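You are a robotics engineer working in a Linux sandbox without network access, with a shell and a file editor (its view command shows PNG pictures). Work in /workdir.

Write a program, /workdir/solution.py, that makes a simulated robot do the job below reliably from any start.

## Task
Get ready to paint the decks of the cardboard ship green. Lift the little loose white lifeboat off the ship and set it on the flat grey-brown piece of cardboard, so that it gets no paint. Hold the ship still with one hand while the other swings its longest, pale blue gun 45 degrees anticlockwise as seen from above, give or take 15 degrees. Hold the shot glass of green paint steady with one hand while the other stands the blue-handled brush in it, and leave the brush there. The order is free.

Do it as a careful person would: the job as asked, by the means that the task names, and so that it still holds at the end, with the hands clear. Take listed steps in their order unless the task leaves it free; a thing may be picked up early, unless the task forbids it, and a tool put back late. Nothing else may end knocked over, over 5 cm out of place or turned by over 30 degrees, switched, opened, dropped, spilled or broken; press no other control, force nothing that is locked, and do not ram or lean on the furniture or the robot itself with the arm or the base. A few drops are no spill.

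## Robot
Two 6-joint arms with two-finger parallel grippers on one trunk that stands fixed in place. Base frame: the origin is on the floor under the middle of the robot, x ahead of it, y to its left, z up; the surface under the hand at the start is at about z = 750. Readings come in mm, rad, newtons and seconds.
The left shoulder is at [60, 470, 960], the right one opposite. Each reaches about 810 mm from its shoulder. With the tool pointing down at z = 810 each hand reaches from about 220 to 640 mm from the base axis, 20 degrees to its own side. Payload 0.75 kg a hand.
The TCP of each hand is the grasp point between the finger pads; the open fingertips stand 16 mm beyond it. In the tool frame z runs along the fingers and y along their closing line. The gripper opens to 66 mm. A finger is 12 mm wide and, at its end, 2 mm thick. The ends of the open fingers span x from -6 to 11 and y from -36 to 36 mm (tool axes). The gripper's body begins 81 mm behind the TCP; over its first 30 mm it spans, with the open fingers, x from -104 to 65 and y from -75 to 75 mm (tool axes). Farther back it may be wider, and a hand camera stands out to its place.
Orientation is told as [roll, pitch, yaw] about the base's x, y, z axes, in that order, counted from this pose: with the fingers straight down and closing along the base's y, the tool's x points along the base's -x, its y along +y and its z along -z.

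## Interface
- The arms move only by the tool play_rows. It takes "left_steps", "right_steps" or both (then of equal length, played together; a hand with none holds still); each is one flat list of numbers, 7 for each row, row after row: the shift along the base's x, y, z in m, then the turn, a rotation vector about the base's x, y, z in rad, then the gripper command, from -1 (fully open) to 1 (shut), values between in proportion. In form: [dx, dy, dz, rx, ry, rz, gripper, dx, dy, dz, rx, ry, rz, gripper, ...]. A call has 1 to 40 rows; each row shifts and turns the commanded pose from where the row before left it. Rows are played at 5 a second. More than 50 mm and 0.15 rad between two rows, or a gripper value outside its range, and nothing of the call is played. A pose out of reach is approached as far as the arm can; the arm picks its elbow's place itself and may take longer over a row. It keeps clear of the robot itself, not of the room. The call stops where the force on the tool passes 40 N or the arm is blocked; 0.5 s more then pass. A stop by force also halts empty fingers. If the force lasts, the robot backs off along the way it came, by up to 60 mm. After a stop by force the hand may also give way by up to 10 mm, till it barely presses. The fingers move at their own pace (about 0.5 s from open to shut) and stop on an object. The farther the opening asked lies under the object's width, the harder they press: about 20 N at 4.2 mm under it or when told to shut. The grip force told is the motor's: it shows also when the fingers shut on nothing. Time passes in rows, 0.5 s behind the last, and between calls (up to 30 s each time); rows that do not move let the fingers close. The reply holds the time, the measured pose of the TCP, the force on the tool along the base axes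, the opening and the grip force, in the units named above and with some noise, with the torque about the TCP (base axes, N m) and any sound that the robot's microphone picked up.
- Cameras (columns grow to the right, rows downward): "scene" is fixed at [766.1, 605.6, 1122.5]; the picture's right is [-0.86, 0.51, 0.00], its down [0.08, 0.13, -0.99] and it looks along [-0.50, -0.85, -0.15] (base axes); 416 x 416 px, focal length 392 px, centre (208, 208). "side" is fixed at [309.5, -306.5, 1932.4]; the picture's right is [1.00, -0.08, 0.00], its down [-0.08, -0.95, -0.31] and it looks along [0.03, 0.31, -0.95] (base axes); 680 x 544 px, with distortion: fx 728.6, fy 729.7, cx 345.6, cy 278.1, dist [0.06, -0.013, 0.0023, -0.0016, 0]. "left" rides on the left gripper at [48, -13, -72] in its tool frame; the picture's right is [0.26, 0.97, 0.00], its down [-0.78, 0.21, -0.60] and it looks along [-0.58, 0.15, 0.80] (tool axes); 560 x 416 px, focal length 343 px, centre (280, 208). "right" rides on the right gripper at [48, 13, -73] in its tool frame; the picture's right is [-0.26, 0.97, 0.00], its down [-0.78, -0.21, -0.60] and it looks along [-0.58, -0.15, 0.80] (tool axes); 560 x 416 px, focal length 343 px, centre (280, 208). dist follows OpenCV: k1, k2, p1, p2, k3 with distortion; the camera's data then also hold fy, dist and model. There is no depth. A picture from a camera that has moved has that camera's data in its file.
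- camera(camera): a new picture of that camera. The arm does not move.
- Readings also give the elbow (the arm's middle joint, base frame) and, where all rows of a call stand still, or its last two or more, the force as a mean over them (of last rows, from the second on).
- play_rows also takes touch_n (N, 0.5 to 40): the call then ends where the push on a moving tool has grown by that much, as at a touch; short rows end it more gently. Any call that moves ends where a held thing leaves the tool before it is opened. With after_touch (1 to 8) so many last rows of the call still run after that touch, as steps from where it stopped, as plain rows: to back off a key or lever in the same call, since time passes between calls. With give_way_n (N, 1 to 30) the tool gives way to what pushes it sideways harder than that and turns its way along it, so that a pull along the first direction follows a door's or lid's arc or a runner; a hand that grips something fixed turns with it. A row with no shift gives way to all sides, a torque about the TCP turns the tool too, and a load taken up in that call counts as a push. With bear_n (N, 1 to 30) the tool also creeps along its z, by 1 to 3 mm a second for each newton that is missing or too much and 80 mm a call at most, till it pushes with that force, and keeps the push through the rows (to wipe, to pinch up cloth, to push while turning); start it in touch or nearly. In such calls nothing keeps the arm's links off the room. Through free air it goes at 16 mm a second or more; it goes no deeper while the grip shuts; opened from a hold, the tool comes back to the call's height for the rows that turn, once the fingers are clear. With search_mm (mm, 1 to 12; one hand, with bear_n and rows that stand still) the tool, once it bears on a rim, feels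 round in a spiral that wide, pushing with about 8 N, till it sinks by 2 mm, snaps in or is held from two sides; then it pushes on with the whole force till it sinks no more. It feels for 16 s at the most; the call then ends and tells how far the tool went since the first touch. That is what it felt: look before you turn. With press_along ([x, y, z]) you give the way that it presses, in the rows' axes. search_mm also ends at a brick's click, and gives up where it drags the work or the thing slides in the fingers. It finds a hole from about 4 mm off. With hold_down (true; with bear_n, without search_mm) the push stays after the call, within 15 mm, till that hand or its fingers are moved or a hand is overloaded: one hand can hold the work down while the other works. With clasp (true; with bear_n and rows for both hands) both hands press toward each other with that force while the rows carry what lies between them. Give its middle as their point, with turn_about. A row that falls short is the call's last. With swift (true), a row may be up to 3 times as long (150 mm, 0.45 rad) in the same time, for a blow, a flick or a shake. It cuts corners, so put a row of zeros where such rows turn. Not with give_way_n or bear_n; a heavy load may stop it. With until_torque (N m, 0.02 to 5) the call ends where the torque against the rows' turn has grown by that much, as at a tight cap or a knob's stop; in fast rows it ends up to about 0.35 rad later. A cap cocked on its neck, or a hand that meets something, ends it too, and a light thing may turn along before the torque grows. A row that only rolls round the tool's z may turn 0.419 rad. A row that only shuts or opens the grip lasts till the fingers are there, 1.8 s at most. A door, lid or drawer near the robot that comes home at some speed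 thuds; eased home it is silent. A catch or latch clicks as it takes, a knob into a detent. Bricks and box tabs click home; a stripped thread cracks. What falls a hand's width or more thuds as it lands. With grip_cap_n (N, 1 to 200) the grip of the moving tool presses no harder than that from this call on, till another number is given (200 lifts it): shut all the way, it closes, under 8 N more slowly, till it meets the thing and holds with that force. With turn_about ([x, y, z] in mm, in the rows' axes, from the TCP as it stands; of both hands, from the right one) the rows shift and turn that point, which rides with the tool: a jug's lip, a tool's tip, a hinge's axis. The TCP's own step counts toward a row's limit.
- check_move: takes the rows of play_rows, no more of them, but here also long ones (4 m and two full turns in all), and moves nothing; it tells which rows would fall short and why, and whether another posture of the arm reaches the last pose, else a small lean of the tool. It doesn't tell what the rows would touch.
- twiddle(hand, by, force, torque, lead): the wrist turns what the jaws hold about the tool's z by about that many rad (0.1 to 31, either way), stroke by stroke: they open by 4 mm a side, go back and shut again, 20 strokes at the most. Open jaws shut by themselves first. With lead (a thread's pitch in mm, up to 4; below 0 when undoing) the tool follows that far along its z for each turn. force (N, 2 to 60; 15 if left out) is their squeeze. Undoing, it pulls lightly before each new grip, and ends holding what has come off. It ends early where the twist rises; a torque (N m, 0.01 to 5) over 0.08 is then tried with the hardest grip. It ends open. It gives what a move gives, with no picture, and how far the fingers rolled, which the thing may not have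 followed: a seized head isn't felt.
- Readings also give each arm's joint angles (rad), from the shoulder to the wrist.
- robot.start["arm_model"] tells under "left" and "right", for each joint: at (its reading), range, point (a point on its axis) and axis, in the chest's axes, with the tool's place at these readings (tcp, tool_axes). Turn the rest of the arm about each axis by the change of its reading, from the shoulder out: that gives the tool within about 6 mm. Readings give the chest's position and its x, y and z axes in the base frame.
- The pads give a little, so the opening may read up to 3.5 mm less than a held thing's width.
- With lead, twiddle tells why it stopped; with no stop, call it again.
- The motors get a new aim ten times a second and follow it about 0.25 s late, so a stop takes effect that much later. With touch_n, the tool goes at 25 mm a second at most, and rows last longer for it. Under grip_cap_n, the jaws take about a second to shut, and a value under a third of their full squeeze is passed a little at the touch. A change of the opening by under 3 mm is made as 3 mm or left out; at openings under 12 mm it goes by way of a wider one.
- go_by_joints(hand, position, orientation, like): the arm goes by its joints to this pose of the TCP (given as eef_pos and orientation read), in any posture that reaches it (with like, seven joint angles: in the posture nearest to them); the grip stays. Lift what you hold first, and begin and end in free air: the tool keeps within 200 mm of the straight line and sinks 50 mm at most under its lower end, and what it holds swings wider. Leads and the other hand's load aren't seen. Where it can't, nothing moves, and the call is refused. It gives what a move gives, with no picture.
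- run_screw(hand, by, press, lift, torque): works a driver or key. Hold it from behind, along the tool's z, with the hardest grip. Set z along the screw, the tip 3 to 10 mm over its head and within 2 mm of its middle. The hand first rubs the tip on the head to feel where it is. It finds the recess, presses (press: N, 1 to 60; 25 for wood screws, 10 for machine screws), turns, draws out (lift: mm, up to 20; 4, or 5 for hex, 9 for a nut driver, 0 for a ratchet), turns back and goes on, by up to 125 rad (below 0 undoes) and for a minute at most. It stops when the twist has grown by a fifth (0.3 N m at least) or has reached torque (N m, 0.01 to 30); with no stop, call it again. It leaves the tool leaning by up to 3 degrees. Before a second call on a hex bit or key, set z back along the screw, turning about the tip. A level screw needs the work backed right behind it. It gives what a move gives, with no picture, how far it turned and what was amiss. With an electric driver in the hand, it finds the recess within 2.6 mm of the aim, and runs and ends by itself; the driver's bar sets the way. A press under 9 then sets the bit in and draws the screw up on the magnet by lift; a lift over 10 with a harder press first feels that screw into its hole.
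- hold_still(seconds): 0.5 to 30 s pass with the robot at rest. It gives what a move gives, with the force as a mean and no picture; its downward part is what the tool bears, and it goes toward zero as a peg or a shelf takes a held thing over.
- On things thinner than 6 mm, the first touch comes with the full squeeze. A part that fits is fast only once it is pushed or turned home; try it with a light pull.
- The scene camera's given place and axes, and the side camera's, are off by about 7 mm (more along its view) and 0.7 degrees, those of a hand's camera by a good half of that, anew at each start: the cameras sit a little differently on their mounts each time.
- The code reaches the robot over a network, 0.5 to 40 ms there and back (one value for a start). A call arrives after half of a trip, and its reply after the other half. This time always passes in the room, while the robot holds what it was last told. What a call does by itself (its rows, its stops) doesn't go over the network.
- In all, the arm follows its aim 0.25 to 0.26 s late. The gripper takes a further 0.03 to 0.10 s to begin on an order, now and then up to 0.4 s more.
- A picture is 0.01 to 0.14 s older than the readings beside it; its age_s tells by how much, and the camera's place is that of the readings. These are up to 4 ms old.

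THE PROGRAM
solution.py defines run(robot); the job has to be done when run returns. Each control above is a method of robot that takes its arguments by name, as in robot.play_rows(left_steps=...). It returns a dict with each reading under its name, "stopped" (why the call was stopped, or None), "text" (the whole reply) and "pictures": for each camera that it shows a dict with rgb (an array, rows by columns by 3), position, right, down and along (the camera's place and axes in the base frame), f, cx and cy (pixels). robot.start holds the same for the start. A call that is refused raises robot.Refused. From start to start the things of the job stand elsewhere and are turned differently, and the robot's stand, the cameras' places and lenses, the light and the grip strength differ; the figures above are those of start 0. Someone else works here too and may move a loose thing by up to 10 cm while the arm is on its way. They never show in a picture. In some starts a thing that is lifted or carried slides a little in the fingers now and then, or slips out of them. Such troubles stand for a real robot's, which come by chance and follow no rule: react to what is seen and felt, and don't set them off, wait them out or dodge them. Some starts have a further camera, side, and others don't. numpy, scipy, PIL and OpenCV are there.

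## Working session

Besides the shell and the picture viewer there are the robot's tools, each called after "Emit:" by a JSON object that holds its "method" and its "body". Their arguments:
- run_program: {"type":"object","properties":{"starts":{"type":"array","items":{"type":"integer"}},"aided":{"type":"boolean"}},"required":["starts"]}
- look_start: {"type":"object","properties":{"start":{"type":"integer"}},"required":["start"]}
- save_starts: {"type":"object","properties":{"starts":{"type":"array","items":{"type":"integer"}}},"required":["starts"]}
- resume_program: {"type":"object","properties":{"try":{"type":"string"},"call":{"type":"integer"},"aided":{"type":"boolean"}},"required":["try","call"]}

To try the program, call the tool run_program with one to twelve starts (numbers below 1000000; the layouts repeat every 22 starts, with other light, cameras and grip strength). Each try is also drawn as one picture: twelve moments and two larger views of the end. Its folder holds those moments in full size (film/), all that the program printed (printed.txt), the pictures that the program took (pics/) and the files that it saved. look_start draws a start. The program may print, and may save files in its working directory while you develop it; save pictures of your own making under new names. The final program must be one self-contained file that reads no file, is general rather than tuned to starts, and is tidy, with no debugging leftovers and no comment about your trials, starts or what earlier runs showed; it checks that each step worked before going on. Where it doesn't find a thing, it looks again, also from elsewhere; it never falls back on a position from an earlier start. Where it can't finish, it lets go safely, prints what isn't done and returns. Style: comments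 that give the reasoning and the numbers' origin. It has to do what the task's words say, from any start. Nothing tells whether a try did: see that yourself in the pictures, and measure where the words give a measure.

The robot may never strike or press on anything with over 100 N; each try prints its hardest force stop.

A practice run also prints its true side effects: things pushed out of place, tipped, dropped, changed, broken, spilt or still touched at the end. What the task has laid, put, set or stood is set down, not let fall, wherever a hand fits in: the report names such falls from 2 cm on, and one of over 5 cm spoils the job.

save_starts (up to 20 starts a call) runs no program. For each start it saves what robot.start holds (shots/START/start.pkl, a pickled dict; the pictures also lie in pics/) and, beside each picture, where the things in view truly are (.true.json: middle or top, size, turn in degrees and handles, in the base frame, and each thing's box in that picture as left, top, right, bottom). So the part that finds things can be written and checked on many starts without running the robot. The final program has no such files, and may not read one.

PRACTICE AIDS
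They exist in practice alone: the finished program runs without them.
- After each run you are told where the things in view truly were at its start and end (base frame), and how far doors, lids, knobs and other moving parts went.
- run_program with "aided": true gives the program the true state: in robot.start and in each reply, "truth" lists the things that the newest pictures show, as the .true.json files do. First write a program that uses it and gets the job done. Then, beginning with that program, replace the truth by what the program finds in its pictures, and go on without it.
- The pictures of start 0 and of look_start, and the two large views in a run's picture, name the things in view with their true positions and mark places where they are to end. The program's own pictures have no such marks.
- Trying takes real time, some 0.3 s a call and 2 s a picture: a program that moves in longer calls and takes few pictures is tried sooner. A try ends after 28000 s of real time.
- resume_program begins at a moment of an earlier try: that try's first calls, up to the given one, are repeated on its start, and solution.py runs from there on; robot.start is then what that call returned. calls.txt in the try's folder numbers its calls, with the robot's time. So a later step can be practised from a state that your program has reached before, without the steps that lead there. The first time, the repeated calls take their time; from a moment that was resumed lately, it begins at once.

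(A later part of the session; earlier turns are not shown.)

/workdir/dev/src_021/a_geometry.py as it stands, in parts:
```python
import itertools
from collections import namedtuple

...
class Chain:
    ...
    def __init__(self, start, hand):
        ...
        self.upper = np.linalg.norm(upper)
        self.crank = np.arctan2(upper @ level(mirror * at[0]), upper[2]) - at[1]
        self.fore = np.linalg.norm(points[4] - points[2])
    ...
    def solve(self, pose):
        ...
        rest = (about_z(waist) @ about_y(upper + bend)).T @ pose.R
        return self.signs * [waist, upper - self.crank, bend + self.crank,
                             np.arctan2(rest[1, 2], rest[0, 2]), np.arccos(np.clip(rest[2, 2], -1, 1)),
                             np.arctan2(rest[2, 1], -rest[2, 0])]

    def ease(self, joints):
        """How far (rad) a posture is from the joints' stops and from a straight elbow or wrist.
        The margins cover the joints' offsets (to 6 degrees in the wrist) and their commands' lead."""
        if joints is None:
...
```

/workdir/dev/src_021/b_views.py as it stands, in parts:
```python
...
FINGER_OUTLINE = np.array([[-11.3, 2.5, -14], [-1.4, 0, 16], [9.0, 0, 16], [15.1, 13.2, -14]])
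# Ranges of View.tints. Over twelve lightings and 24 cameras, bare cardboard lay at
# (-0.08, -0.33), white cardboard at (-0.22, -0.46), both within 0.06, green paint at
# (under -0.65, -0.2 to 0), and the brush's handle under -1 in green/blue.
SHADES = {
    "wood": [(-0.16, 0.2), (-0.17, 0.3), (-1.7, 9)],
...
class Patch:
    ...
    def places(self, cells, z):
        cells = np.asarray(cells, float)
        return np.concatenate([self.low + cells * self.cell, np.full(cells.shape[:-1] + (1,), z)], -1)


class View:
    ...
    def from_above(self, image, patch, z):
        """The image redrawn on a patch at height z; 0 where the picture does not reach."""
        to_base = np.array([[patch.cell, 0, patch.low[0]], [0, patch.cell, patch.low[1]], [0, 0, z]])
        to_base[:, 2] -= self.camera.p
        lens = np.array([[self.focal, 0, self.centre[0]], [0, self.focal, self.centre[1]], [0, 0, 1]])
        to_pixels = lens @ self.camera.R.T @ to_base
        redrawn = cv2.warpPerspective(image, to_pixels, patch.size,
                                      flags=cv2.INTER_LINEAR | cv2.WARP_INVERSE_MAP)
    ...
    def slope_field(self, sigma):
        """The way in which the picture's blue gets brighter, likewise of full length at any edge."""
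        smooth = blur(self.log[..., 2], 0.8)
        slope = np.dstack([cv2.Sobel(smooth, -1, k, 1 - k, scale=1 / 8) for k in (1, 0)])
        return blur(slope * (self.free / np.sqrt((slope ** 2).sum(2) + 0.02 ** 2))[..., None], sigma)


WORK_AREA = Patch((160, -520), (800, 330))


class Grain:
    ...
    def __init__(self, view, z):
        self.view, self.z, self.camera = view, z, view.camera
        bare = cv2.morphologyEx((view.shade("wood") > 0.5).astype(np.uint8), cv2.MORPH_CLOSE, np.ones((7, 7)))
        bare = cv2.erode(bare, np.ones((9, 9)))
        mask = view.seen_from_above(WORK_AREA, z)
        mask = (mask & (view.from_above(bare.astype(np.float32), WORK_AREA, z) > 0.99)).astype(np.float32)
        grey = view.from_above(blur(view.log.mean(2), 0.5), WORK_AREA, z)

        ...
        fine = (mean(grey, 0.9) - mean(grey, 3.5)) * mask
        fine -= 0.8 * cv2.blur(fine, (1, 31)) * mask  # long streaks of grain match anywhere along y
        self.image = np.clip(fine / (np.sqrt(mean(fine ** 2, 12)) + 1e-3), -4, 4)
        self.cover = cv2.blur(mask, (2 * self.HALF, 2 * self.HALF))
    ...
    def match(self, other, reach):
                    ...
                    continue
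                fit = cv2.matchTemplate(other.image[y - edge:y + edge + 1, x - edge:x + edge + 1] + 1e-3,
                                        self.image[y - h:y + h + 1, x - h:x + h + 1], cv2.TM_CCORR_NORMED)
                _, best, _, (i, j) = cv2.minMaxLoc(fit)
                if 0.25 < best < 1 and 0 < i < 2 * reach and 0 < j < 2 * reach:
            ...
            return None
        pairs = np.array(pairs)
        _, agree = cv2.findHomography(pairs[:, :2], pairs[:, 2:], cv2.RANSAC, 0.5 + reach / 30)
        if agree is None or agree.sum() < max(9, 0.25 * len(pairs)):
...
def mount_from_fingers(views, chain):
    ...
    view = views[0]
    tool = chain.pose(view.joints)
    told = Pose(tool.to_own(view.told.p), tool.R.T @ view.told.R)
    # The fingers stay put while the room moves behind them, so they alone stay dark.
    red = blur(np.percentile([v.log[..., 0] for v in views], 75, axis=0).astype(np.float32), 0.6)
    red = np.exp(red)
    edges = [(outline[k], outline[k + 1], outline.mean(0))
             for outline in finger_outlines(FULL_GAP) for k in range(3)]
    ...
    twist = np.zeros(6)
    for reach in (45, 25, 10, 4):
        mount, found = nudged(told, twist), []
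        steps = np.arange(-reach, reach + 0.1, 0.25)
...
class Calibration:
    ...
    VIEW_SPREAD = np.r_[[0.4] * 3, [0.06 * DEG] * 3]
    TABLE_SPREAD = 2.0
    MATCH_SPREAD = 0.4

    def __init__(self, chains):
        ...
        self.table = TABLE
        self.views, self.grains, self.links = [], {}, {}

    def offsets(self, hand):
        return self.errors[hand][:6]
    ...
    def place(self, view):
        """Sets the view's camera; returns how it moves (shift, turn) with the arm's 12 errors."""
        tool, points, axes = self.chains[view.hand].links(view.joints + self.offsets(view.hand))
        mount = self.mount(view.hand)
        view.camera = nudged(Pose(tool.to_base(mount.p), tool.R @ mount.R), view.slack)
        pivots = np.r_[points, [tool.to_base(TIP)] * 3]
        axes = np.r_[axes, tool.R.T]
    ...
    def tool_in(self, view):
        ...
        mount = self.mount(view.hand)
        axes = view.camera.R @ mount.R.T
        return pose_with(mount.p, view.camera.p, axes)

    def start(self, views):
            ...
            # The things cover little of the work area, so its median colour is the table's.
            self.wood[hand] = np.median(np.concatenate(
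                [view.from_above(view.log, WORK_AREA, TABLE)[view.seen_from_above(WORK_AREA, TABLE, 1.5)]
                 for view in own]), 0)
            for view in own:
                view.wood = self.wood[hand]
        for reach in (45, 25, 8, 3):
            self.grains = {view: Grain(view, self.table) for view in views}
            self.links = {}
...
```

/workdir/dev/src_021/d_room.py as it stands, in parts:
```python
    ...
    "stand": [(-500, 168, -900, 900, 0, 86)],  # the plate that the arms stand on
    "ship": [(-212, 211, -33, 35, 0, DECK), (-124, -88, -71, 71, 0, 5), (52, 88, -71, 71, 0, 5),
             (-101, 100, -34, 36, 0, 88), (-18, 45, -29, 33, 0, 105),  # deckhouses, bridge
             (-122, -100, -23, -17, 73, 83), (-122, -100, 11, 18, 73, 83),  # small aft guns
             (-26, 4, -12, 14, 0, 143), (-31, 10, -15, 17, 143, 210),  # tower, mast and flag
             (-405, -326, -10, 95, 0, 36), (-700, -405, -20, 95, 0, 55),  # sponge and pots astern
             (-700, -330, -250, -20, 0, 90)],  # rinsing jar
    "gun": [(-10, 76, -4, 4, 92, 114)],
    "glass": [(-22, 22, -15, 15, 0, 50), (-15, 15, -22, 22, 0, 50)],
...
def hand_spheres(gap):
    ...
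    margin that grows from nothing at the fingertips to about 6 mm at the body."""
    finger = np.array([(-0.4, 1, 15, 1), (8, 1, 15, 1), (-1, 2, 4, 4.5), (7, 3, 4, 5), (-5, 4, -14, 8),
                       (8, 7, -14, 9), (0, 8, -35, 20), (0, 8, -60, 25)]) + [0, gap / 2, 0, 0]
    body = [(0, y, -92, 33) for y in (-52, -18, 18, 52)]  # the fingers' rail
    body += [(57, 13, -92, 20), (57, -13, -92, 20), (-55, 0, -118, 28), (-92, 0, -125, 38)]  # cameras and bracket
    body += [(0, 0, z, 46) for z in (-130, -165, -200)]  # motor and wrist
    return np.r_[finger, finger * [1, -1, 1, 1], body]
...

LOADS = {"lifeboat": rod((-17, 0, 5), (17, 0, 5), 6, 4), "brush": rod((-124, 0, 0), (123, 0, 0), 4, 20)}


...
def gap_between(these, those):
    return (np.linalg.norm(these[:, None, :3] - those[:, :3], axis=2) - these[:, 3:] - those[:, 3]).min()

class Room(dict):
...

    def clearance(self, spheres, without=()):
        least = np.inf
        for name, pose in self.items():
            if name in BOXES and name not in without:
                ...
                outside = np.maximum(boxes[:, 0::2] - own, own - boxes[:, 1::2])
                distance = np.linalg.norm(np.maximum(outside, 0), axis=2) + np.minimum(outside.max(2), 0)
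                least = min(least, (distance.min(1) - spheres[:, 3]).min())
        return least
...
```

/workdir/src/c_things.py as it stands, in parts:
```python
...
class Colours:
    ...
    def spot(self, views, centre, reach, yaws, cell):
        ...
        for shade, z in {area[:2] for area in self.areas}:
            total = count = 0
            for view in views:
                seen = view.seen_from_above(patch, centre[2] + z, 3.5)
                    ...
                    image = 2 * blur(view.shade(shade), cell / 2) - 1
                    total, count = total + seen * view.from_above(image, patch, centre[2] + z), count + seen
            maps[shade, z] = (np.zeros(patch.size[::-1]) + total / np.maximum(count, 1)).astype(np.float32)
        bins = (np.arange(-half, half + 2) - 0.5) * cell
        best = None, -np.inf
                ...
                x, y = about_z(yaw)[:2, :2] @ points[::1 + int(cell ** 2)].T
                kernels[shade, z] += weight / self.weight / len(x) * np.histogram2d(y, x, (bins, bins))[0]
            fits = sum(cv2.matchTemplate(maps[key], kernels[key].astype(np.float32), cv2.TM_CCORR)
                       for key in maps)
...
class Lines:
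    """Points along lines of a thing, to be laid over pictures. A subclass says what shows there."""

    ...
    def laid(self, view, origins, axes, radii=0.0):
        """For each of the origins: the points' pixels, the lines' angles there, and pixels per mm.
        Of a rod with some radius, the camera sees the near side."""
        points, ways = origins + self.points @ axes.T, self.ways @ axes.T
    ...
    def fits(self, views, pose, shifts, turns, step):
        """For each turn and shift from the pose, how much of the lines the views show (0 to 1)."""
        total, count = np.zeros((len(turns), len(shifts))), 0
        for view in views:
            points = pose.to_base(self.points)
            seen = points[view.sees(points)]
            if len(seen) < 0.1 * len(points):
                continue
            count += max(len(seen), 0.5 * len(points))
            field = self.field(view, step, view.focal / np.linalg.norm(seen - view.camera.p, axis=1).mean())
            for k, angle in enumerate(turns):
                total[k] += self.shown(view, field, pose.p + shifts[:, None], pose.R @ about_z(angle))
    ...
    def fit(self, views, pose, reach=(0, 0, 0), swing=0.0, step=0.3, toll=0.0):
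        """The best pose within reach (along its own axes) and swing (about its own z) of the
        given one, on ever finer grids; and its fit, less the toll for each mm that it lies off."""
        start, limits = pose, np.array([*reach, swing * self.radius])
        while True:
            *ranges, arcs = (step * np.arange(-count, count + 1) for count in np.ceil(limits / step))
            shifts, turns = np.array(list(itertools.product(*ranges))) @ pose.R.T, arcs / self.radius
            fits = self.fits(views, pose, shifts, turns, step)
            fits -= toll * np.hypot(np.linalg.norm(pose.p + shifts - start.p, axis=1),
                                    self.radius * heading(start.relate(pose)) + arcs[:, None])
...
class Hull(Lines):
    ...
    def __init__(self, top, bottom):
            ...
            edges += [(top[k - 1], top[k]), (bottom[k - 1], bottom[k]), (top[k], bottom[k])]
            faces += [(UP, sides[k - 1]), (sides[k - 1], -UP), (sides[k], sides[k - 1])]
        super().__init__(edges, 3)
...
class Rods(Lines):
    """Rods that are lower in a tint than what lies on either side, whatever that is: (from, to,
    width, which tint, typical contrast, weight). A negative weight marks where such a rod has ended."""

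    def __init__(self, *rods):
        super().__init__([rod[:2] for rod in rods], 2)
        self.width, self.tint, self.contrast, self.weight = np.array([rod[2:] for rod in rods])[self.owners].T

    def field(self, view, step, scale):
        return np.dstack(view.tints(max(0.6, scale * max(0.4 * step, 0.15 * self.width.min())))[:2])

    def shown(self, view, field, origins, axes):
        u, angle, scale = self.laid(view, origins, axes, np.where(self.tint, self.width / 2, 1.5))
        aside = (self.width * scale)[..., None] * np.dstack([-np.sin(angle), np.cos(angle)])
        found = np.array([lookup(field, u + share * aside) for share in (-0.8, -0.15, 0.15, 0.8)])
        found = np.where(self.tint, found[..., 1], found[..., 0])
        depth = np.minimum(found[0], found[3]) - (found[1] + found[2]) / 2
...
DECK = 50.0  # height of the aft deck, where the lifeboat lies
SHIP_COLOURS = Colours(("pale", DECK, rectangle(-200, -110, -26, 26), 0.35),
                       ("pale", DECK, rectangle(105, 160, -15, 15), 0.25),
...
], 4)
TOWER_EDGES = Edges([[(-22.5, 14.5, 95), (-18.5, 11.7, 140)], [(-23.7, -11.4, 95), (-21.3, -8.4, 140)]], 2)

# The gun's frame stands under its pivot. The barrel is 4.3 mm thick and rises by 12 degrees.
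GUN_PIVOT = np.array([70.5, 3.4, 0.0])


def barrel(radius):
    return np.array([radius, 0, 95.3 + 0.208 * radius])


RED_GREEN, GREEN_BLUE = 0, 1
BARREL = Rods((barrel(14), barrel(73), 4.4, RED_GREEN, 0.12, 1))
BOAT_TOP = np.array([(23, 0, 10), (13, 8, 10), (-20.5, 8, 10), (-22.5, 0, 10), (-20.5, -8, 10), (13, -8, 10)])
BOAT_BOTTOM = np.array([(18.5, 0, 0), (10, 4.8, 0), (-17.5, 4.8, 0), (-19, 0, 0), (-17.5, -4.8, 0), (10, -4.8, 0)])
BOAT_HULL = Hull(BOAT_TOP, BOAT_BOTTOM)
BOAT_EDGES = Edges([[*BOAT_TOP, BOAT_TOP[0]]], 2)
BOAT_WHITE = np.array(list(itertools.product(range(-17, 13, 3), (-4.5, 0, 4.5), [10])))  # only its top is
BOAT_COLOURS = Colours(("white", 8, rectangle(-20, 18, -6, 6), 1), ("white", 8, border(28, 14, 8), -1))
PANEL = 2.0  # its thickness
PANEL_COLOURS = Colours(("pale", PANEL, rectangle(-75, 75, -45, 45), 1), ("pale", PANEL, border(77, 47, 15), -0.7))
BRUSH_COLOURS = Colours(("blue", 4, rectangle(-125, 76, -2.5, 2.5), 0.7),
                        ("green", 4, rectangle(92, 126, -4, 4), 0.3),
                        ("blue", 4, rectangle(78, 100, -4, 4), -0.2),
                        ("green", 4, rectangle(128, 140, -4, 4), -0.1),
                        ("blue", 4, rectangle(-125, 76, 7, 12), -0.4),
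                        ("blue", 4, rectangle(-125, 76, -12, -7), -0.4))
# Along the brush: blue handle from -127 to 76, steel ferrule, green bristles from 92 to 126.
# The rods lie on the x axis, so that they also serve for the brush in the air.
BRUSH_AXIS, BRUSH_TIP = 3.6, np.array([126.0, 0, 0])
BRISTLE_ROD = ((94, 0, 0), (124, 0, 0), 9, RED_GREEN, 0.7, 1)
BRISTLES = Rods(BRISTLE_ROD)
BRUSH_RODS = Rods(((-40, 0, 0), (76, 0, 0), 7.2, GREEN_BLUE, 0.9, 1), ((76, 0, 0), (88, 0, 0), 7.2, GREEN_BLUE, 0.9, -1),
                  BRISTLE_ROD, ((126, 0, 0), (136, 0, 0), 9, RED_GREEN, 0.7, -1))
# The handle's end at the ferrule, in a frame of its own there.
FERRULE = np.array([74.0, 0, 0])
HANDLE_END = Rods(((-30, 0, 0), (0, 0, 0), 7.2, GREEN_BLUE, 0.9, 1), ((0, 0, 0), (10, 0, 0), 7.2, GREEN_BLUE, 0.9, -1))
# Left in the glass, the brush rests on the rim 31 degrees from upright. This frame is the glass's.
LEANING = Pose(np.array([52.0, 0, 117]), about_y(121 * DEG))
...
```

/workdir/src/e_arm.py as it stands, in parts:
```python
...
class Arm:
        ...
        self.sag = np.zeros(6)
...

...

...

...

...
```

```bash
cd /workdir && python - <<'E'
import sys; sys.path.insert(0,'dev')
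from ed import *
# ---------------- geometry ----------------
sub(GE,"import itertools\n",'''"""Gets the cardboard ship ready for painting: the lifeboat onto the piece of cardboard (the
"panel"), the long gun swung by 45 degrees, and the brush into the glass.

The arms are soft and lie degrees away from their readings, and the things are small. So the
program first calibrates both arms by their own cameras and finds the things in the same
pictures. It looks again from close by before every grasp, and at the result after every step.
If that is not right, the hands let go and the step begins anew from what is then seen.
The fixed cameras are not used: one is not always there, and the other is too coarse.
"""
import itertools
''')
sub(GE,'''        return self.signs * [waist, upper - self.crank, bend + self.crank,
                             np.arctan2(rest[1, 2], rest[0, 2]), np.arccos(np.clip(rest[2, 2], -1, 1)),
                             np.arctan2(rest[2, 1], -rest[2, 0])]
''','''        wrist = (np.arctan2(rest[1, 2], rest[0, 2]), np.arccos(np.clip(rest[2, 2], -1, 1)),
                 np.arctan2(rest[2, 1], -rest[2, 0]))
        return self.signs * [waist, upper - self.crank, bend + self.crank, *wrist]
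''')
sub(GE,'''        """How far (rad) a posture is from the joints' stops and from a straight elbow or wrist.
        The margins cover the joints' offsets (to 6 degrees in the wrist) and their commands' lead."""''',
'''        """How far (rad) a posture is from the joints' stops and from a straight elbow or wrist. The
        margins cover the joints' offsets (to 6 degrees in the wrist) and their commands' lead."""''')
sub(GE,'''        self.crank = np.arctan2''','''        # The upper arm is cranked: its line from shoulder to elbow leans off the shoulder's angle.
        self.crank = np.arctan2''')
# ---------------- views ----------------
sub(B,'''# Ranges of View.tints. Over twelve lightings and 24 cameras, bare cardboard lay at
# (-0.08, -0.33), white cardboard at (-0.22, -0.46), both within 0.06, green paint at
# (under -0.65, -0.2 to 0), and the brush's handle under -1 in green/blue.
''','''# Ranges of View.tints. Whatever the light, bare cardboard measures (-0.08, -0.33) and white
# cardboard (-0.22, -0.46), both within 0.06; green paint (under -0.65, -0.2 to 0); and the
# brush's handle under -1 in green/blue.
''')
sub(B,'''        return np.concatenate([self.low + cells * self.cell, np.full(cells.shape[:-1] + (1,), z)], -1)
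''','''        return np.insert(self.low + cells * self.cell, 2, z, axis=-1)
''')
sub(B,'''        to_base = np.array([[patch.cell, 0, patch.low[0]], [0, patch.cell, patch.low[1]], [0, 0, z]])
        to_base[:, 2] -= self.camera.p
        lens = np.array([[self.focal, 0, self.centre[0]], [0, self.focal, self.centre[1]], [0, 0, 1]])
        to_pixels = lens @ self.camera.R.T @ to_base
''','''        to_rays = np.c_[patch.cell * np.eye(3, 2), [*patch.low, z] - self.camera.p]
        lens = np.c_[self.focal * np.eye(3, 2), [*self.centre, 1]]
        to_pixels = lens @ self.camera.R.T @ to_rays
''')
sub(B,'''        """The way in which the picture's blue gets brighter, likewise of full length at any edge."""''',
'''        """The way in which the picture's blue gets brighter, likewise full length at any edge."""''')
sub(B,'''        return blur(slope * (self.free / np.sqrt((slope ** 2).sum(2) + 0.02 ** 2))[..., None], sigma)
''','''        scale = self.free / np.sqrt((slope ** 2).sum(2) + 0.02 ** 2)
        return blur(slope * scale[..., None], sigma)
''')
sub(B,'''WORK_AREA = Patch((160, -520), (800, 330))
''','''WORK_AREA = Patch((160, -520), (800, 330))  # the table from the robot's stand to past its reach
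''')
sub(B,'''        bare = cv2.morphologyEx((view.shade("wood") > 0.5).astype(np.uint8), cv2.MORPH_CLOSE, np.ones((7, 7)))
        bare = cv2.erode(bare, np.ones((9, 9)))
        mask = view.seen_from_above(WORK_AREA, z)
        mask = (mask & (view.from_above(bare.astype(np.float32), WORK_AREA, z) > 0.99)).astype(np.float32)
''','''        # Bare table: scratches in it count, but not the rims of things that stand higher.
        bare = (view.shade("wood") > 0.5).astype(np.float32)
        bare = cv2.erode(cv2.morphologyEx(bare, cv2.MORPH_CLOSE, np.ones((7, 7))), np.ones((9, 9)))
        mask = view.seen_from_above(WORK_AREA, z) & (view.from_above(bare, WORK_AREA, z) > 0.99)
        mask = mask.astype(np.float32)
''')
sub(B,'''        fine -= 0.8 * cv2.blur(fine, (1, 31)) * mask  # long streaks of grain match anywhere along y
''','''        fine -= 0.8 * cv2.blur(fine, (1, 31)) * mask  # long streaks match anywhere along y
''')
sub(B,'''                fit = cv2.matchTemplate(other.image[y - edge:y + edge + 1, x - edge:x + edge + 1] + 1e-3,
                                        self.image[y - h:y + h + 1, x - h:x + h + 1], cv2.TM_CCORR_NORMED)
''','''                square = self.image[y - h:y + h + 1, x - h:x + h + 1]
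                field = other.image[y - edge:y + edge + 1, x - edge:x + edge + 1] + 1e-3
                fit = cv2.matchTemplate(field, square, cv2.TM_CCORR_NORMED)
''')
sub(B,'''        pairs = np.array(pairs)
''','''        # The table is flat, so the right matches share one homography; chance ones don't.
        pairs = np.array(pairs)
''')
sub(B,'''    for reach in (45, 25, 10, 4):
        mount, found''','''    for reach in (45, 25, 10, 4):  # pixels; 5 mm at the fingers are 25 of them
        mount, found''')
sub(B,'''    TABLE_SPREAD = 2.0
    MATCH_SPREAD = 0.4
''','''    TABLE_SPREAD = 2.0
    MATCH_SPREAD = 0.4  # about half a pixel on the table
''')
sub(B,'''        self.views, self.grains, self.links = [], {}, {}
''','''        self.views, self.grains, self.links = [], {}, {}
        self.doubt = None  # covariance of the errors
''')
sub(B,'''        tool, points, axes = self.chains[view.hand].links(view.joints + self.offsets(view.hand))
        mount = self.mount(view.hand)
        view.camera = nudged(Pose(tool.to_base(mount.p), tool.R @ mount.R), view.slack)
''','''        tool, points, axes = self.chains[view.hand].links(view.joints + self.offsets(view.hand))
        view.camera = nudged(tool.carry(self.mount(view.hand)), view.slack)
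''')
sub(B,'''    tool = chain.pose(view.joints)
    told = Pose(tool.to_own(view.told.p), tool.R.T @ view.told.R)
''','''    told = chain.pose(view.joints).relate(view.told)
''')
sub(B,'''    red = blur(np.percentile([v.log[..., 0] for v in views], 75, axis=0).astype(np.float32), 0.6)
    red = np.exp(red)
''','''    red = np.percentile([v.log[..., 0] for v in views], 75, axis=0)
    red = np.exp(blur(red.astype(np.float32), 0.6))
''')
sub(B,'''        axes = view.camera.R @ mount.R.T
        return pose_with(mount.p, view.camera.p, axes)
''','''        return pose_with(mount.p, view.camera.p, view.camera.R @ mount.R.T)
''')
sub(B,'''            self.wood[hand] = np.median(np.concatenate(
                [view.from_above(view.log, WORK_AREA, TABLE)[view.seen_from_above(WORK_AREA, TABLE, 1.5)]
                 for view in own]), 0)
''','''            colours = [v.from_above(v.log, WORK_AREA, TABLE)[v.seen_from_above(WORK_AREA, TABLE, 1.5)]
                       for v in own]
            self.wood[hand] = np.median(np.concatenate(colours), 0)
''')
sub(B,'''        for reach in (45, 25, 8, 3):
            self.grains''','''        for reach in (45, 25, 8, 3):  # 6 degrees of error move a spot 400 mm away by 42 mm
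            self.grains''')
# ---------------- things ----------------
sub(C,'''                    total, count = total + seen * view.from_above(image, patch, centre[2] + z), count + seen
            maps[shade, z] = (np.zeros(patch.size[::-1]) + total / np.maximum(count, 1)).astype(np.float32)
''','''                    total += seen * view.from_above(image, patch, centre[2] + z)
                    count += seen
            maps[shade, z] = total / np.maximum(count, 1)
''')
sub(C,"            total = count = 0\n","            total, count = np.zeros((2, *patch.size[::-1]), np.float32)\n")
sub(C,'''                kernels[shade, z] += weight / self.weight / len(x) * np.histogram2d(y, x, (bins, bins))[0]
''','''                share = np.histogram2d(y, x, (bins, bins))[0] / len(x)
                kernels[shade, z] += weight / self.weight * share
''')
sub(C,'''    """Points along lines of a thing, to be laid over pictures. A subclass says what shows there."""''',
'''    """Points along a thing's lines, to be laid over pictures. A subclass says what shows there."""''')
sub(C,'''        """For each of the origins: the points' pixels, the lines' angles there, and pixels per mm.
        Of a rod with some radius, the camera sees the near side."""''','''        """For each of the origins: the points' pixels, the lines' angles there, and pixels per mm.
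        Of a rod with some radius, the camera sees the near side."""''')
sub(C,'''            count += max(len(seen), 0.5 * len(points))
            field = self.field(view, step, view.focal / np.linalg.norm(seen - view.camera.p, axis=1).mean())
''','''            count += max(len(seen), 0.5 * len(points))  # a glimpse of a part can't fit in full
            scale = view.focal / np.linalg.norm(seen - view.camera.p, axis=1).mean()
            field = self.field(view, step, scale)
''')
sub(C,'''        """The best pose within reach (along its own axes) and swing (about its own z) of the
        given one, on ever finer grids; and its fit, less the toll for each mm that it lies off."""
        start, limits = pose, np.array([*reach, swing * self.radius])
        while True:
            *ranges, arcs = (step * np.arange(-count, count + 1) for count in np.ceil(limits / step))
            shifts, turns = np.array(list(itertools.product(*ranges))) @ pose.R.T, arcs / self.radius
''','''        """The best pose within reach (along its own axes) and swing (about its own z) of the
        given one, on ever finer grids; and its fit, less the toll for each mm that it lies off."""
        start, limits = pose, np.array([*reach, swing * self.radius])
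        while True:
            *ranges, arcs = (step * np.arange(-n, n + 1) for n in np.ceil(limits / step))
            shifts = np.array(list(itertools.product(*ranges))) @ pose.R.T
            turns = arcs / self.radius
''')
sub(C,'''            faces += [(UP, sides[k - 1]), (sides[k - 1], -UP), (sides[k], sides[k - 1])]''','''            faces += [(UP, sides[k - 1]), (sides[k - 1], -UP), (sides[k], sides[k - 1])]''')
sub(C,'''    """Rods that are lower in a tint than what lies on either side, whatever that is: (from, to,
    width, which tint, typical contrast, weight). A negative weight marks where such a rod has ended."""

    def __init__(self, *rods):
        super().__init__([rod[:2] for rod in rods], 2)
        self.width, self.tint, self.contrast, self.weight = np.array([rod[2:] for rod in rods])[self.owners].T

    def field(self, view, step, scale):
        return np.dstack(view.tints(max(0.6, scale * max(0.4 * step, 0.15 * self.width.min())))[:2])

    def shown(self, view, field, origins, axes):
        u, angle, scale''','''    """Rods that are lower in a tint than what lies on either side, whatever that is: (from, to,
    width, which tint, typical contrast, weight). A negative weight marks where a rod has ended."""

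    def __init__(self, *rods):
        super().__init__([rod[:2] for rod in rods], 2)
        looks = np.array([rod[2:] for rod in rods])[self.owners]
        self.width, self.tint, self.contrast, self.weight = looks.T

    def field(self, view, step, scale):
        sigma = max(0.6, scale * max(0.4 * step, 0.15 * self.width.min()))
        return np.dstack(view.tints(sigma)[:2])

    def shown(self, view, field, origins, axes):
        # The blue handle is round; the barrel and the bristles are 3 to 4 mm thick.
        u, angle, scale''')
between(C,"TOWER_EDGES =",None,'''TOWER_EDGES = Edges([[(-22.5, 14.5, 95), (-18.5, 11.7, 140)],
                     [(-23.7, -11.4, 95), (-21.3, -8.4, 140)]], 2)
AFT_DECK = standing(-152, 0, DECK, 0)  # its middle, between the stern and the deckhouse
GUN_PIVOT = np.array([70.5, 3.4, 0.0])  # the gun's frame stands under it


def barrel(radius):
    """A point of the barrel's axis, which rises by 12 degrees, in the gun's frame."""
    return np.array([radius, 0, 95.3 + 0.208 * radius])


RED_GREEN, GREEN_BLUE = 0, 1
BARREL = Rods((barrel(14), barrel(73), 4.4, RED_GREEN, 0.12, 1))

BOAT_TOP = np.array([(23, 0, 10), (13, 8, 10), (-20.5, 8, 10),
                     (-22.5, 0, 10), (-20.5, -8, 10), (13, -8, 10)])
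BOAT_BOTTOM = np.array([(18.5, 0, 0), (10, 4.8, 0), (-17.5, 4.8, 0),
                        (-19, 0, 0), (-17.5, -4.8, 0), (10, -4.8, 0)])
BOAT_HULL = Hull(BOAT_TOP, BOAT_BOTTOM)
BOAT_EDGES = Edges([[*BOAT_TOP, BOAT_TOP[0]]], 2)
BOAT_WHITE = np.array(list(itertools.product(range(-17, 13, 3), (-4.5, 0, 4.5), [10])))
BOAT_COLOURS = Colours(("white", 8, rectangle(-20, 18, -6, 6), 1),
                       ("white", 8, border(28, 14, 8), -1))

PANEL = 2.0  # its thickness
PANEL_COLOURS = Colours(("pale", PANEL, rectangle(-75, 75, -45, 45), 1),
                        ("pale", PANEL, border(77, 47, 15), -0.7))

# Along the brush: blue handle from -127 to 76, steel ferrule, green bristles from 92 to 126.
# Its frame lies on its axis, so that it also serves for the brush in the air.
BRUSH_AXIS = 3.6  # height over the table
BRUSH_TIP, FERRULE = np.array([126.0, 0, 0]), np.array([74.0, 0, 0])
BRUSH_COLOURS = Colours(("blue", 4, rectangle(-125, 76, -2.5, 2.5), 0.7),
                        ("green", 4, rectangle(92, 126, -4, 4), 0.3),
                        ("blue", 4, rectangle(78, 100, -4, 4), -0.2),
                        ("green", 4, rectangle(128, 140, -4, 4), -0.1),
                        ("blue", 4, rectangle(-125, 76, 7, 12), -0.4),
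                        ("blue", 4, rectangle(-125, 76, -12, -7), -0.4))
HANDLE, HAIR = (7.2, GREEN_BLUE, 0.9), (9, RED_GREEN, 0.7)
BRISTLES = Rods(((94, 0, 0), (124, 0, 0), *HAIR, 1))
BRUSH_RODS = Rods(((-40, 0, 0), (76, 0, 0), *HANDLE, 1), ((76, 0, 0), (88, 0, 0), *HANDLE, -1),
                  ((94, 0, 0), (124, 0, 0), *HAIR, 1), ((126, 0, 0), (136, 0, 0), *HAIR, -1))
# The handle's end, in a frame of its own at the FERRULE.
HANDLE_END = Rods(((-30, 0, 0), (0, 0, 0), *HANDLE, 1), ((0, 0, 0), (10, 0, 0), *HANDLE, -1))
# Left in the glass, the brush rests on the rim, 31 degrees from upright. In the glass's frame:
LEANING = Pose(np.array([52.0, 0, 117]), about_y(121 * DEG))
LEANING_HANDLE = Rods((*LEANING.to_base([(70, 0, 0), (10, 0, 0)]), *HANDLE, 1))

GLASS_COLOURS = Colours(("green", 20, ring(0, 16), 1), ("green", 20, ring(25, 36), -1.3))
GLASS_EDGES = Edges([[20.3 * level(angle) + 50 * UP for angle in np.linspace(0, 2 * np.pi, 37)]], 4)
''')
sub(C,"SHIP_COLOURS = Colours(","# The aft deck, the foredeck and the green bridge, with bare table round the stern.\nSHIP_COLOURS = Colours(")
# ---------------- room ----------------
sub(R,'''    "ship": [(-212, 211, -33, 35, 0, DECK), (-124, -88, -71, 71, 0, 5), (52, 88, -71, 71, 0, 5),
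''','''    "ship": [(-212, 211, -33, 35, 0, DECK),  # hull
             (-124, -88, -71, 71, 0, 5), (52, 88, -71, 71, 0, 5),  # feet
''')
sub(R,'''             (-405, -326, -10, 95, 0, 36), (-700, -405, -20, 95, 0, 55),  # sponge and pots astern
             (-700, -330, -250, -20, 0, 90)],  # rinsing jar
''','''             # The table astern is taken up by a sponge, pots and a jar; the hands stay over them.
             (-405, -326, -10, 95, 0, 36), (-700, -405, -20, 95, 0, 55),
             (-700, -330, -250, -20, 0, 90)],
''')
sub(R,'''    finger = np.array([(-0.4, 1, 15, 1), (8, 1, 15, 1), (-1, 2, 4, 4.5), (7, 3, 4, 5), (-5, 4, -14, 8),
                       (8, 7, -14, 9), (0, 8, -35, 20), (0, 8, -60, 25)]) + [0, gap / 2, 0, 0]
''','''    finger = np.array([(-0.4, 1, 15, 1), (8, 1, 15, 1), (-1, 2, 4, 4.5), (7, 3, 4, 5),
                       (-5, 4, -14, 8), (8, 7, -14, 9), (0, 8, -35, 20), (0, 8, -60, 25)])
    finger += [0, gap / 2, 0, 0]
''')
sub(R,'''    body += [(57, 13, -92, 20), (57, -13, -92, 20), (-55, 0, -118, 28), (-92, 0, -125, 38)]  # cameras and bracket
''','''    body += [(57, 13, -92, 20), (57, -13, -92, 20)]  # the camera, of either hand
    body += [(-55, 0, -118, 28), (-92, 0, -125, 38)]  # the bracket across from it
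''')
sub(R,'''LOADS = {"lifeboat": rod((-17, 0, 5), (17, 0, 5), 6, 4), "brush": rod((-124, 0, 0), (123, 0, 0), 4, 20)}''',
'''LOADS = {"lifeboat": rod((-17, 0, 5), (17, 0, 5), 6, 4),
         "brush": rod((-124, 0, 0), (123, 0, 0), 4, 20)}''')
sub(R,'''    return (np.linalg.norm(these[:, None, :3] - those[:, :3], axis=2) - these[:, 3:] - those[:, 3]).min()''',
'''    distances = np.linalg.norm(these[:, None, :3] - those[:, :3], axis=2)
    return (distances - these[:, 3:] - those[:, 3]).min()''')
sub(R,'''    def clearance(self, spheres, without=()):
        least''','''    def clearance(self, spheres, without=()):
        """The least distance from the spheres to the things; negative where they overlap."""
        least''')
sub(R,'''                distance = np.linalg.norm(np.maximum(outside, 0), axis=2) + np.minimum(outside.max(2), 0)
''','''                distance = np.linalg.norm(outside.clip(min=0), axis=2) + outside.max(2).clip(max=0)
''')
E
cat src/a*.py src/b*.py src/c*.py src/d*.py | awk 'length>100 {print NR": "length": "$0}'
```

```text
460: 102:             colours = [v.from_above(v.log, WORK_AREA, TABLE)[v.seen_from_above(WORK_AREA, TABLE, 1.5)]
654: 102:                 total[k] += self.shown(view, field, pose.p + shifts[:, None], pose.R @ about_z(angle))
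```

```bash
cd /workdir && python - <<'E'
import sys; sys.path.insert(0,'dev')
from ed import *
sub(B,'''            colours = [v.from_above(v.log, WORK_AREA, TABLE)[v.seen_from_above(WORK_AREA, TABLE, 1.5)]
                       for v in own]
''','''            colours = [view.from_above(view.log, WORK_AREA, TABLE)[
                view.seen_from_above(WORK_AREA, TABLE, 1.5)] for view in own]
''')
sub(C,'''        total, count = np.zeros((len(turns), len(shifts))), 0
        for view in views:
            points = pose.to_base(self.points)
''','''        total, count = np.zeros((len(turns), len(shifts))), 0
        points, origins = pose.to_base(self.points), pose.p + shifts[:, None]
        for view in views:
''')
sub(C,"self.shown(view, field, pose.p + shifts[:, None], pose.R @ about_z(angle))","self.shown(view, field, origins, pose.R @ about_z(angle))")
# ---------------- arm ----------------
sub(A,'''        self.bias = np.zeros(3)  # where the last picture showed the tool, less where the model has it
''','''        self.bias = np.zeros(3)  # where the last picture showed the tool, less the model's place
''')
sub(A,'''        axes = Rotation.from_euler("xyz", reply[self.hand + "_orientation"]).as_matrix() @ TOOL_DOWN
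        self.reading = self.chain.solve(Pose(np.array(reply[self.hand + "_eef_pos"]), axes))
''','''        place = np.array(reply[self.hand + "_eef_pos"])
        axes = Rotation.from_euler("xyz", reply[self.hand + "_orientation"]).as_matrix() @ TOOL_DOWN
        self.reading = self.chain.solve(Pose(place, axes))
''')
sub(A,'''    def spheres(self, joints, gap=None):
        tool''','''    def spheres(self, joints, gap=None):
        """Hand, cargo and forearm in this posture."""
        tool''')
sub(A,'''        return min(ease, min(self.clearance(joints, gap, without) for joints in postures) - margin)''',
'''        return min(ease, min(self.clearance(joints, gap, without) for joints in postures) - margin)''')
sub(A,'''            steps += parts * [*(b.p - a.p) / 1000 / parts, *turn_vector(b.R @ a.R.T) / parts, self.grip]
        try:
            reply = self.robot.play_rows(**{self.hand + "_steps": [float(step) for step in steps]}, **options)
''','''            row = np.r_[(b.p - a.p) / 1000, turn_vector(b.R @ a.R.T)] / parts
            steps += parts * [*row.tolist(), self.grip]
        try:
            reply = self.robot.play_rows(**{self.hand + "_steps": steps}, **options)
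''')
sub(A,'''            raise Trouble(f"the {self.hand} arm was stopped ({reply['stopped'] or 'out of reach'})")''',
'''            raise Trouble(f"the {self.hand} arm was stopped: {reply['stopped'] or 'out of reach'}")''')
sub(A,'''        """Goes through true joint angles, resting every few rows to learn the sag anew."""''',
'''        """Goes through true joint angles, resting every few rows to learn the sag anew. Near a
        goal only a share of the miss is learnt, as the rest may be friction that lets go."""''')
sub(A,'''                commands.append(self.chain.pose(joints - offsets + self.sag + self.going * self.LEAD))
''','''                lead = self.going * self.LEAD
                commands.append(self.chain.pose(joints - offsets + self.sag + lead))
''')
sub(A,'''        last one missed. The joints keep their way, and so their friction: this lands within 1 mm."""''',
'''        last one missed. The joints keep their way, and so their friction: it lands within 2 mm."""''')
sub(A,'''        def routes():
            for lifts in sorted(itertools.product((0, 0.1, 0.2, 0.35, 0.55), repeat=2), key=sum):
                a, b = start - [0, lifts[0], 0, 0, 0, 0], end - [0, lifts[1], 0, 0, 0, 0]
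                yield [self.swing(*ends) for ends in ((start, a), (a, b), (b, end)) if np.any(np.subtract(*ends))]

        def leeway(route):
            return min(min(self.clearance(joints) - margin, 100 * self.chain.ease(joints) + 10)
                       for leg in route for joints in leg) if route else 0

        for leg in best_of(routes(), leeway, f"for the {self.hand} arm to get to {np.round(pose.p)}"):
            self.follow(leg)
''','''        def routes():
            for lifts in sorted(itertools.product((0, 0.1, 0.2, 0.35, 0.55), repeat=2), key=sum):
                stops = start, start - [0, lifts[0], 0, 0, 0, 0], end - [0, lifts[1], 0, 0, 0, 0], end
                yield [self.swing(a, b) for a, b in zip(stops, stops[1:]) if np.any(a != b)]

        def leeway(route):
            return min((min(self.clearance(joints) - margin, 100 * self.chain.ease(joints) + 10)
                        for leg in route for joints in leg), default=0)

        for leg in best_of(routes(), leeway, f"to bring the {self.hand} hand to {pose.p.round()}"):
            self.follow(leg)
''')
sub(A,'''                stops = start, start - [0, lifts[0], 0, 0, 0, 0], end - [0, lifts[1], 0, 0, 0, 0], end
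''','''                stops = start, *([start, end] - np.outer(lifts, [0, 1, 0, 0, 0, 0])), end
''')
sub(A,'''        self.cargo, self.held, self.trail = name, self.pose.relate(self.room.pop(name)), [self.joints]
''','''        self.cargo, self.held = name, self.pose.relate(self.room.pop(name))
        self.trail = [self.joints]
''')
# ---------------- search ----------------
between(F,"SURVEY = ","class Eyes:",'''SURVEY = [((290, -230, 1030), 70, -12, 0), ((330, -190, 1010), 50, 5, -40),
          ((400, -260, 1020), 100, 12, 10), ((330, -50, 1015), 5, 10, 20),
          ((260, -90, 1040), 60, -15, 50), ((350, -340, 1050), 20, -8, -20)]
# The part of the table in front of both arms: its middle and half its size.
FIELD, FIELD_REACH = (430, -60), (290, 340)
MOVED = (120, 120)  # someone may move a thing by 10 cm
# The point of each thing to look at, and from how far all that is needed of it is in the picture.
SIGHTS = {"ship": ((-70, 0, 70), 170), "tower": ((-70, 0, 70), 170), "gun": (barrel(45), 150),
          "lifeboat": ((0, 0, 0), 140), "panel": ((0, 0, 0), 170), "brush": ((60, 0, 0), 190),
          "glass": ((0, 0, 25), 150)}


def every(step, whole=360):
    """Headings in steps of so many degrees."""
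    return np.arange(0, whole, step) * DEG


''')
between(F,"        self.finders = {","    def tour(self",'''        self.finders = {"ship": self.ship, "tower": self.tower, "gun": self.gun, "glass": self.glass,
                        "lifeboat": self.lifeboat, "panel": self.panel, "brush": self.brush}

    def on_table(self, place):
        return np.array([place[0], place[1], self.calibration.table])

    def ship(self, views, centre, reach):
        near, near_fit = None, 0
        if "ship" in self.room:
            # Seen end on, it fits nearly as well a few mm ahead or astern; the toll keeps it put.
            near, near_fit = SHIP_EDGES.fit(views, self.room["ship"], (6, 6, 0), 3 * DEG, 2, toll=0.02)
        if near_fit < 0.55:
            pose, rough = SHIP_COLOURS.spot(views, self.on_table(centre), np.add(reach, 150), every(4), 4)
            pose, fit = SHIP_EDGES.fit(views, pose, (12, 12, 0), 5 * DEG, 3)
            if rough > 0.6 and fit > max(0.42, near_fit + 0.15):
                return pose
        return near if near_fit > 0.3 else None

    def tower(self, views, centre, reach):
        """From close astern it hides the rest. Its pose is the ship's, shifted sideways to fit."""
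        pose, fit = TOWER_EDGES.fit(views, self.room["ship"], (0, 6, 0), 0, 1)
        return pose if fit > 0.6 else self.note("ship", views)

    def gun(self, views, centre, reach):
        # From ahead, few of the ship's edges show; a barrel that fits vouches for its last place.
        ship = self.ship(views, centre, reach) or self.room.get("ship")
        if ship:
            pivot = Pose(ship.to_base(GUN_PIVOT), ship.R)
            pose, _ = BARREL.fit(views, pivot, (0, 0, 0), 100 * DEG, 2)
            pose, fit = BARREL.fit(views, pose, (0, 3, 0), 0, 1)
            if fit > 0.3:
                self.room["ship"] = ship
                return pose

    def boat_places(self, views, centre, reach):
        """Where the lifeboat may lie: on the aft deck, on the panel, or fallen on the table.
        With each place come the views in which it would be 50 pixels long or more."""
        def near(pose):
            return [view for view in views
                    if view.sees(pose.p) and np.linalg.norm(view.camera.p - pose.p) < 300]

        if near(self.room["ship"].carry(AFT_DECK)) and self.note("ship", views):
            deck = self.room["ship"].carry(AFT_DECK)
            yield near(deck), deck, (36, 20, 0)
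        if "panel" in self.room:
            yield near(self.room["panel"]), self.room["panel"].shifted(PANEL * UP), (66, 40, 0)
        spot, _ = BOAT_COLOURS.spot(views, self.on_table(centre), reach, every(10, 180), 2)
        yield near(spot), spot, (6, 6, 0)

    def lifeboat(self, views, centre, reach):
        for near, middle, extent in self.boat_places(views, centre, reach):
            pose, rough = BOAT_HULL.fit(near, middle, extent, np.pi, 2)
            either_way = (pose.carry(standing(0, 0, 0, yaw)) for yaw in (0, np.pi))
            pose, fit = max((BOAT_EDGES.fit(near, way, (5, 4, 0), 12 * DEG, 1) for way in either_way),
                            key=lambda found: found[1])
            # Only its top is white, so this also tells that it lies upright.
            top = pose.to_base(BOAT_WHITE)
            white = [sample(view.shade("white"), view.pixels(top)) > 0.5 for view in near]
            if (rough + fit) / 2 > 0.53 and np.mean(white) > 0.5:
                return pose

    def panel(self, views, centre, reach):
        pose, fit = PANEL_COLOURS.spot(views, self.on_table(centre), reach, every(5, 180), 3)
        if "panel" in self.room:
            # A view of only a part fits many places; the last one stands unless it fits worse.
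            last = self.room["panel"]
            near, near_fit = PANEL_COLOURS.spot(views, last.p, (5, 5), [heading(last)], 3)
            if near_fit > fit - 0.05:
                pose, fit = near, near_fit
        return pose if fit > 0.22 else None

    def brush(self, views, centre, reach):
        last = self.room.get("brush")
        if last and last.p[2] > self.calibration.table + 20:  # once lifted, it may be in the glass
            glass = standing(*self.room["glass"].p, heading(last) + np.pi)
            pose, fit = LEANING_HANDLE.fit(views, glass, (6, 6, 0), np.pi, 2, toll=0.001)
            if fit > 0.5:
                return pose.carry(LEANING)
        pose, _ = BRUSH_COLOURS.spot(views, self.on_table(centre), reach, every(2), 2)
        pose, fit = BRUSH_RODS.fit(views, pose.shifted(BRUSH_AXIS * UP), (6, 4, 0), 2 * DEG, 1)
        # Unless the bristles are seen, the handle alone may be taken the wrong way round.
        if fit > 0.35 and BRISTLES.fit(views, pose)[1] > 0.3:
            return pose

    def glass(self, views, centre, reach):
        pose, rough = GLASS_COLOURS.spot(views, self.on_table(centre), reach, [0], 2)
        pose, fit = GLASS_EDGES.fit(views, pose, (8, 8, 0), 0, 1)
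        return pose if rough > 0.3 and fit > 0.4 else None

    def brush_turn(self, arm):
        """The angle by which the brush has turned between the right hand's pads, to 3 degrees.
        The camera sits 13 mm beside their middle plane, so the handle's line in the picture tells it."""
        view, mount = self.look(arm), self.calibration.mount(arm.hand)
        rows = np.arange(3, 115)  # these show the handle behind the fingertips
        blue = (view.shade("blue")[rows] > 0.5).astype(np.uint8)
        _, blots = cv2.connectedComponents(blue)
        handle = blots == 1 + np.bincount(blots.ravel(), minlength=2)[1:].argmax()
        if handle.any(1).mean() < 0.9:
            raise Trouble("the brush's handle is not seen between the fingers")
        rows, handle = rows[handle.any(1)], handle[handle.any(1)]
        # The edge away from the camera tells the most. The colour's border there shifts with the
        # light; the straight line of steepest change near it does not.
        nudges = np.array(list(itertools.product(np.arange(-6, 6.1, 0.2), repeat=2)))
        lines = np.polyval(np.polyfit(rows, handle.argmax(1), 1), rows)
        lines = lines + np.linspace(*nudges.T, len(rows), axis=1)
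        slope = np.linalg.norm(cv2.Sobel(blur(view.rgb.astype(np.float32), 0.7), -1, 1, 0), axis=2)
        edge = lines[sample(slope, np.dstack(np.broadcast_arrays(lines, rows))).sum(1).argmax()]
        rays = np.c_[(np.c_[edge, rows][[0, -1]] - view.centre) / view.focal, [1, 1]] @ mount.R.T
        back, front = arm.held.to_own(mount.p - rays * mount.p[1] / rays[:, 1:2])
        return azimuth_of(front - back) + 4.8 * DEG  # the handle's taper takes that much off

    def brush_shift(self, arm):
        """How far the brush lies off its place in the hand, as the other hand's camera sees it."""
        view, brush = self.look(arm.other), arm.pose.carry(arm.held)
        along, ferrule = brush.R[:, 0], brush.to_base(FERRULE)
        across = unit(np.cross(view.camera.p - ferrule, along))
        frame = Pose(ferrule, np.c_[along, across, np.cross(along, across)])
        found, fit = HANDLE_END.fit([view], frame, (18, 12, 0), 15 * DEG, 1.5, toll=0.005)
        if fit < 0.27:
            raise Trouble("the brush is not seen to enter the glass")
        return (found.p - ferrule) @ arm.pose.R

''')
sub(F,'''            place = np.array([x, arm.side * (y + 10) - 10, z + 15 * round_])
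            arm.travel(Pose(place, aim(arm.side * (azimuth - 12 * round_) * DEG, tilt * DEG, arm.side * roll * DEG)))
''','''            place = np.array([x, arm.side * (y + 10) - 10, z + 15 * round_])
            angles = np.array([arm.side * (azimuth - 12 * round_), tilt, arm.side * roll])
            arm.travel(Pose(place, aim(*angles * DEG)))
''')
sub(F,'''        options = (pose_with(ahead, point, aim(arm.bearing(point) + arm.side * (aside + more) * DEG, tilt * DEG))
                   for more in (0, 20, -20, 40) for tilt in (20, 35, 5, 45))
        arm.travel(best_of(options, lambda pose: arm.leeway([pose], margin=TRANSIT), "to look from"))
''','''        azimuths = (arm.bearing(point) + arm.side * (aside + more) * DEG for more in (0, 20, -20, 40))
        poses = (pose_with(ahead, point, aim(azimuth, tilt * DEG))
                 for azimuth in azimuths for tilt in (20, 35, 5, 45))
        arm.travel(best_of(poses, lambda pose: arm.leeway([pose], margin=TRANSIT), "to look from"))
''')
sub(F,'''                views.append(self.look_at(arm, self.room[name].to_base(point), farther * distance, aside))
                if self.note(name, views[-1:]) or len(views) > 1 and self.note(name, views, reach=(250, 250)):
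                    return self.room[name]
''','''                view = self.look_at(arm, self.room[name].to_base(point), farther * distance, aside)
                views.append(view)
                if self.note(name, [view]) or views[1:] and self.note(name, views, reach=(250, 250)):
                    return self.room[name]
''')
sub(F,'''    def look(self, arm):
        view''','''    def look(self, arm):
        """A view from where the hand is. It also tells more exactly where that is."""
        view''')
E
cat src/e*.py src/f*.py | awk 'length>100 {print NR": "length": "$0}'
```

```text
251: 101:         self.finders = {"ship": self.ship, "tower": self.tower, "gun": self.gun, "glass": self.glass,
261: 103:             near, near_fit = SHIP_EDGES.fit(views, self.room["ship"], (6, 6, 0), 3 * DEG, 2, toll=0.02)
263: 106:             pose, rough = SHIP_COLOURS.spot(views, self.on_table(centre), np.add(reach, 150), every(4), 4)
304: 102:             pose, fit = max((BOAT_EDGES.fit(near, way, (5, 4, 0), 12 * DEG, 1) for way in either_way),
342: 105:         The camera sits 13 mm beside their middle plane, so the handle's line in the picture tells it."""
415: 102:         azimuths = (arm.bearing(point) + arm.side * (aside + more) * DEG for more in (0, 20, -20, 40))
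429: 101:                 if self.note(name, [view]) or views[1:] and self.note(name, views, reach=(250, 250)):
```

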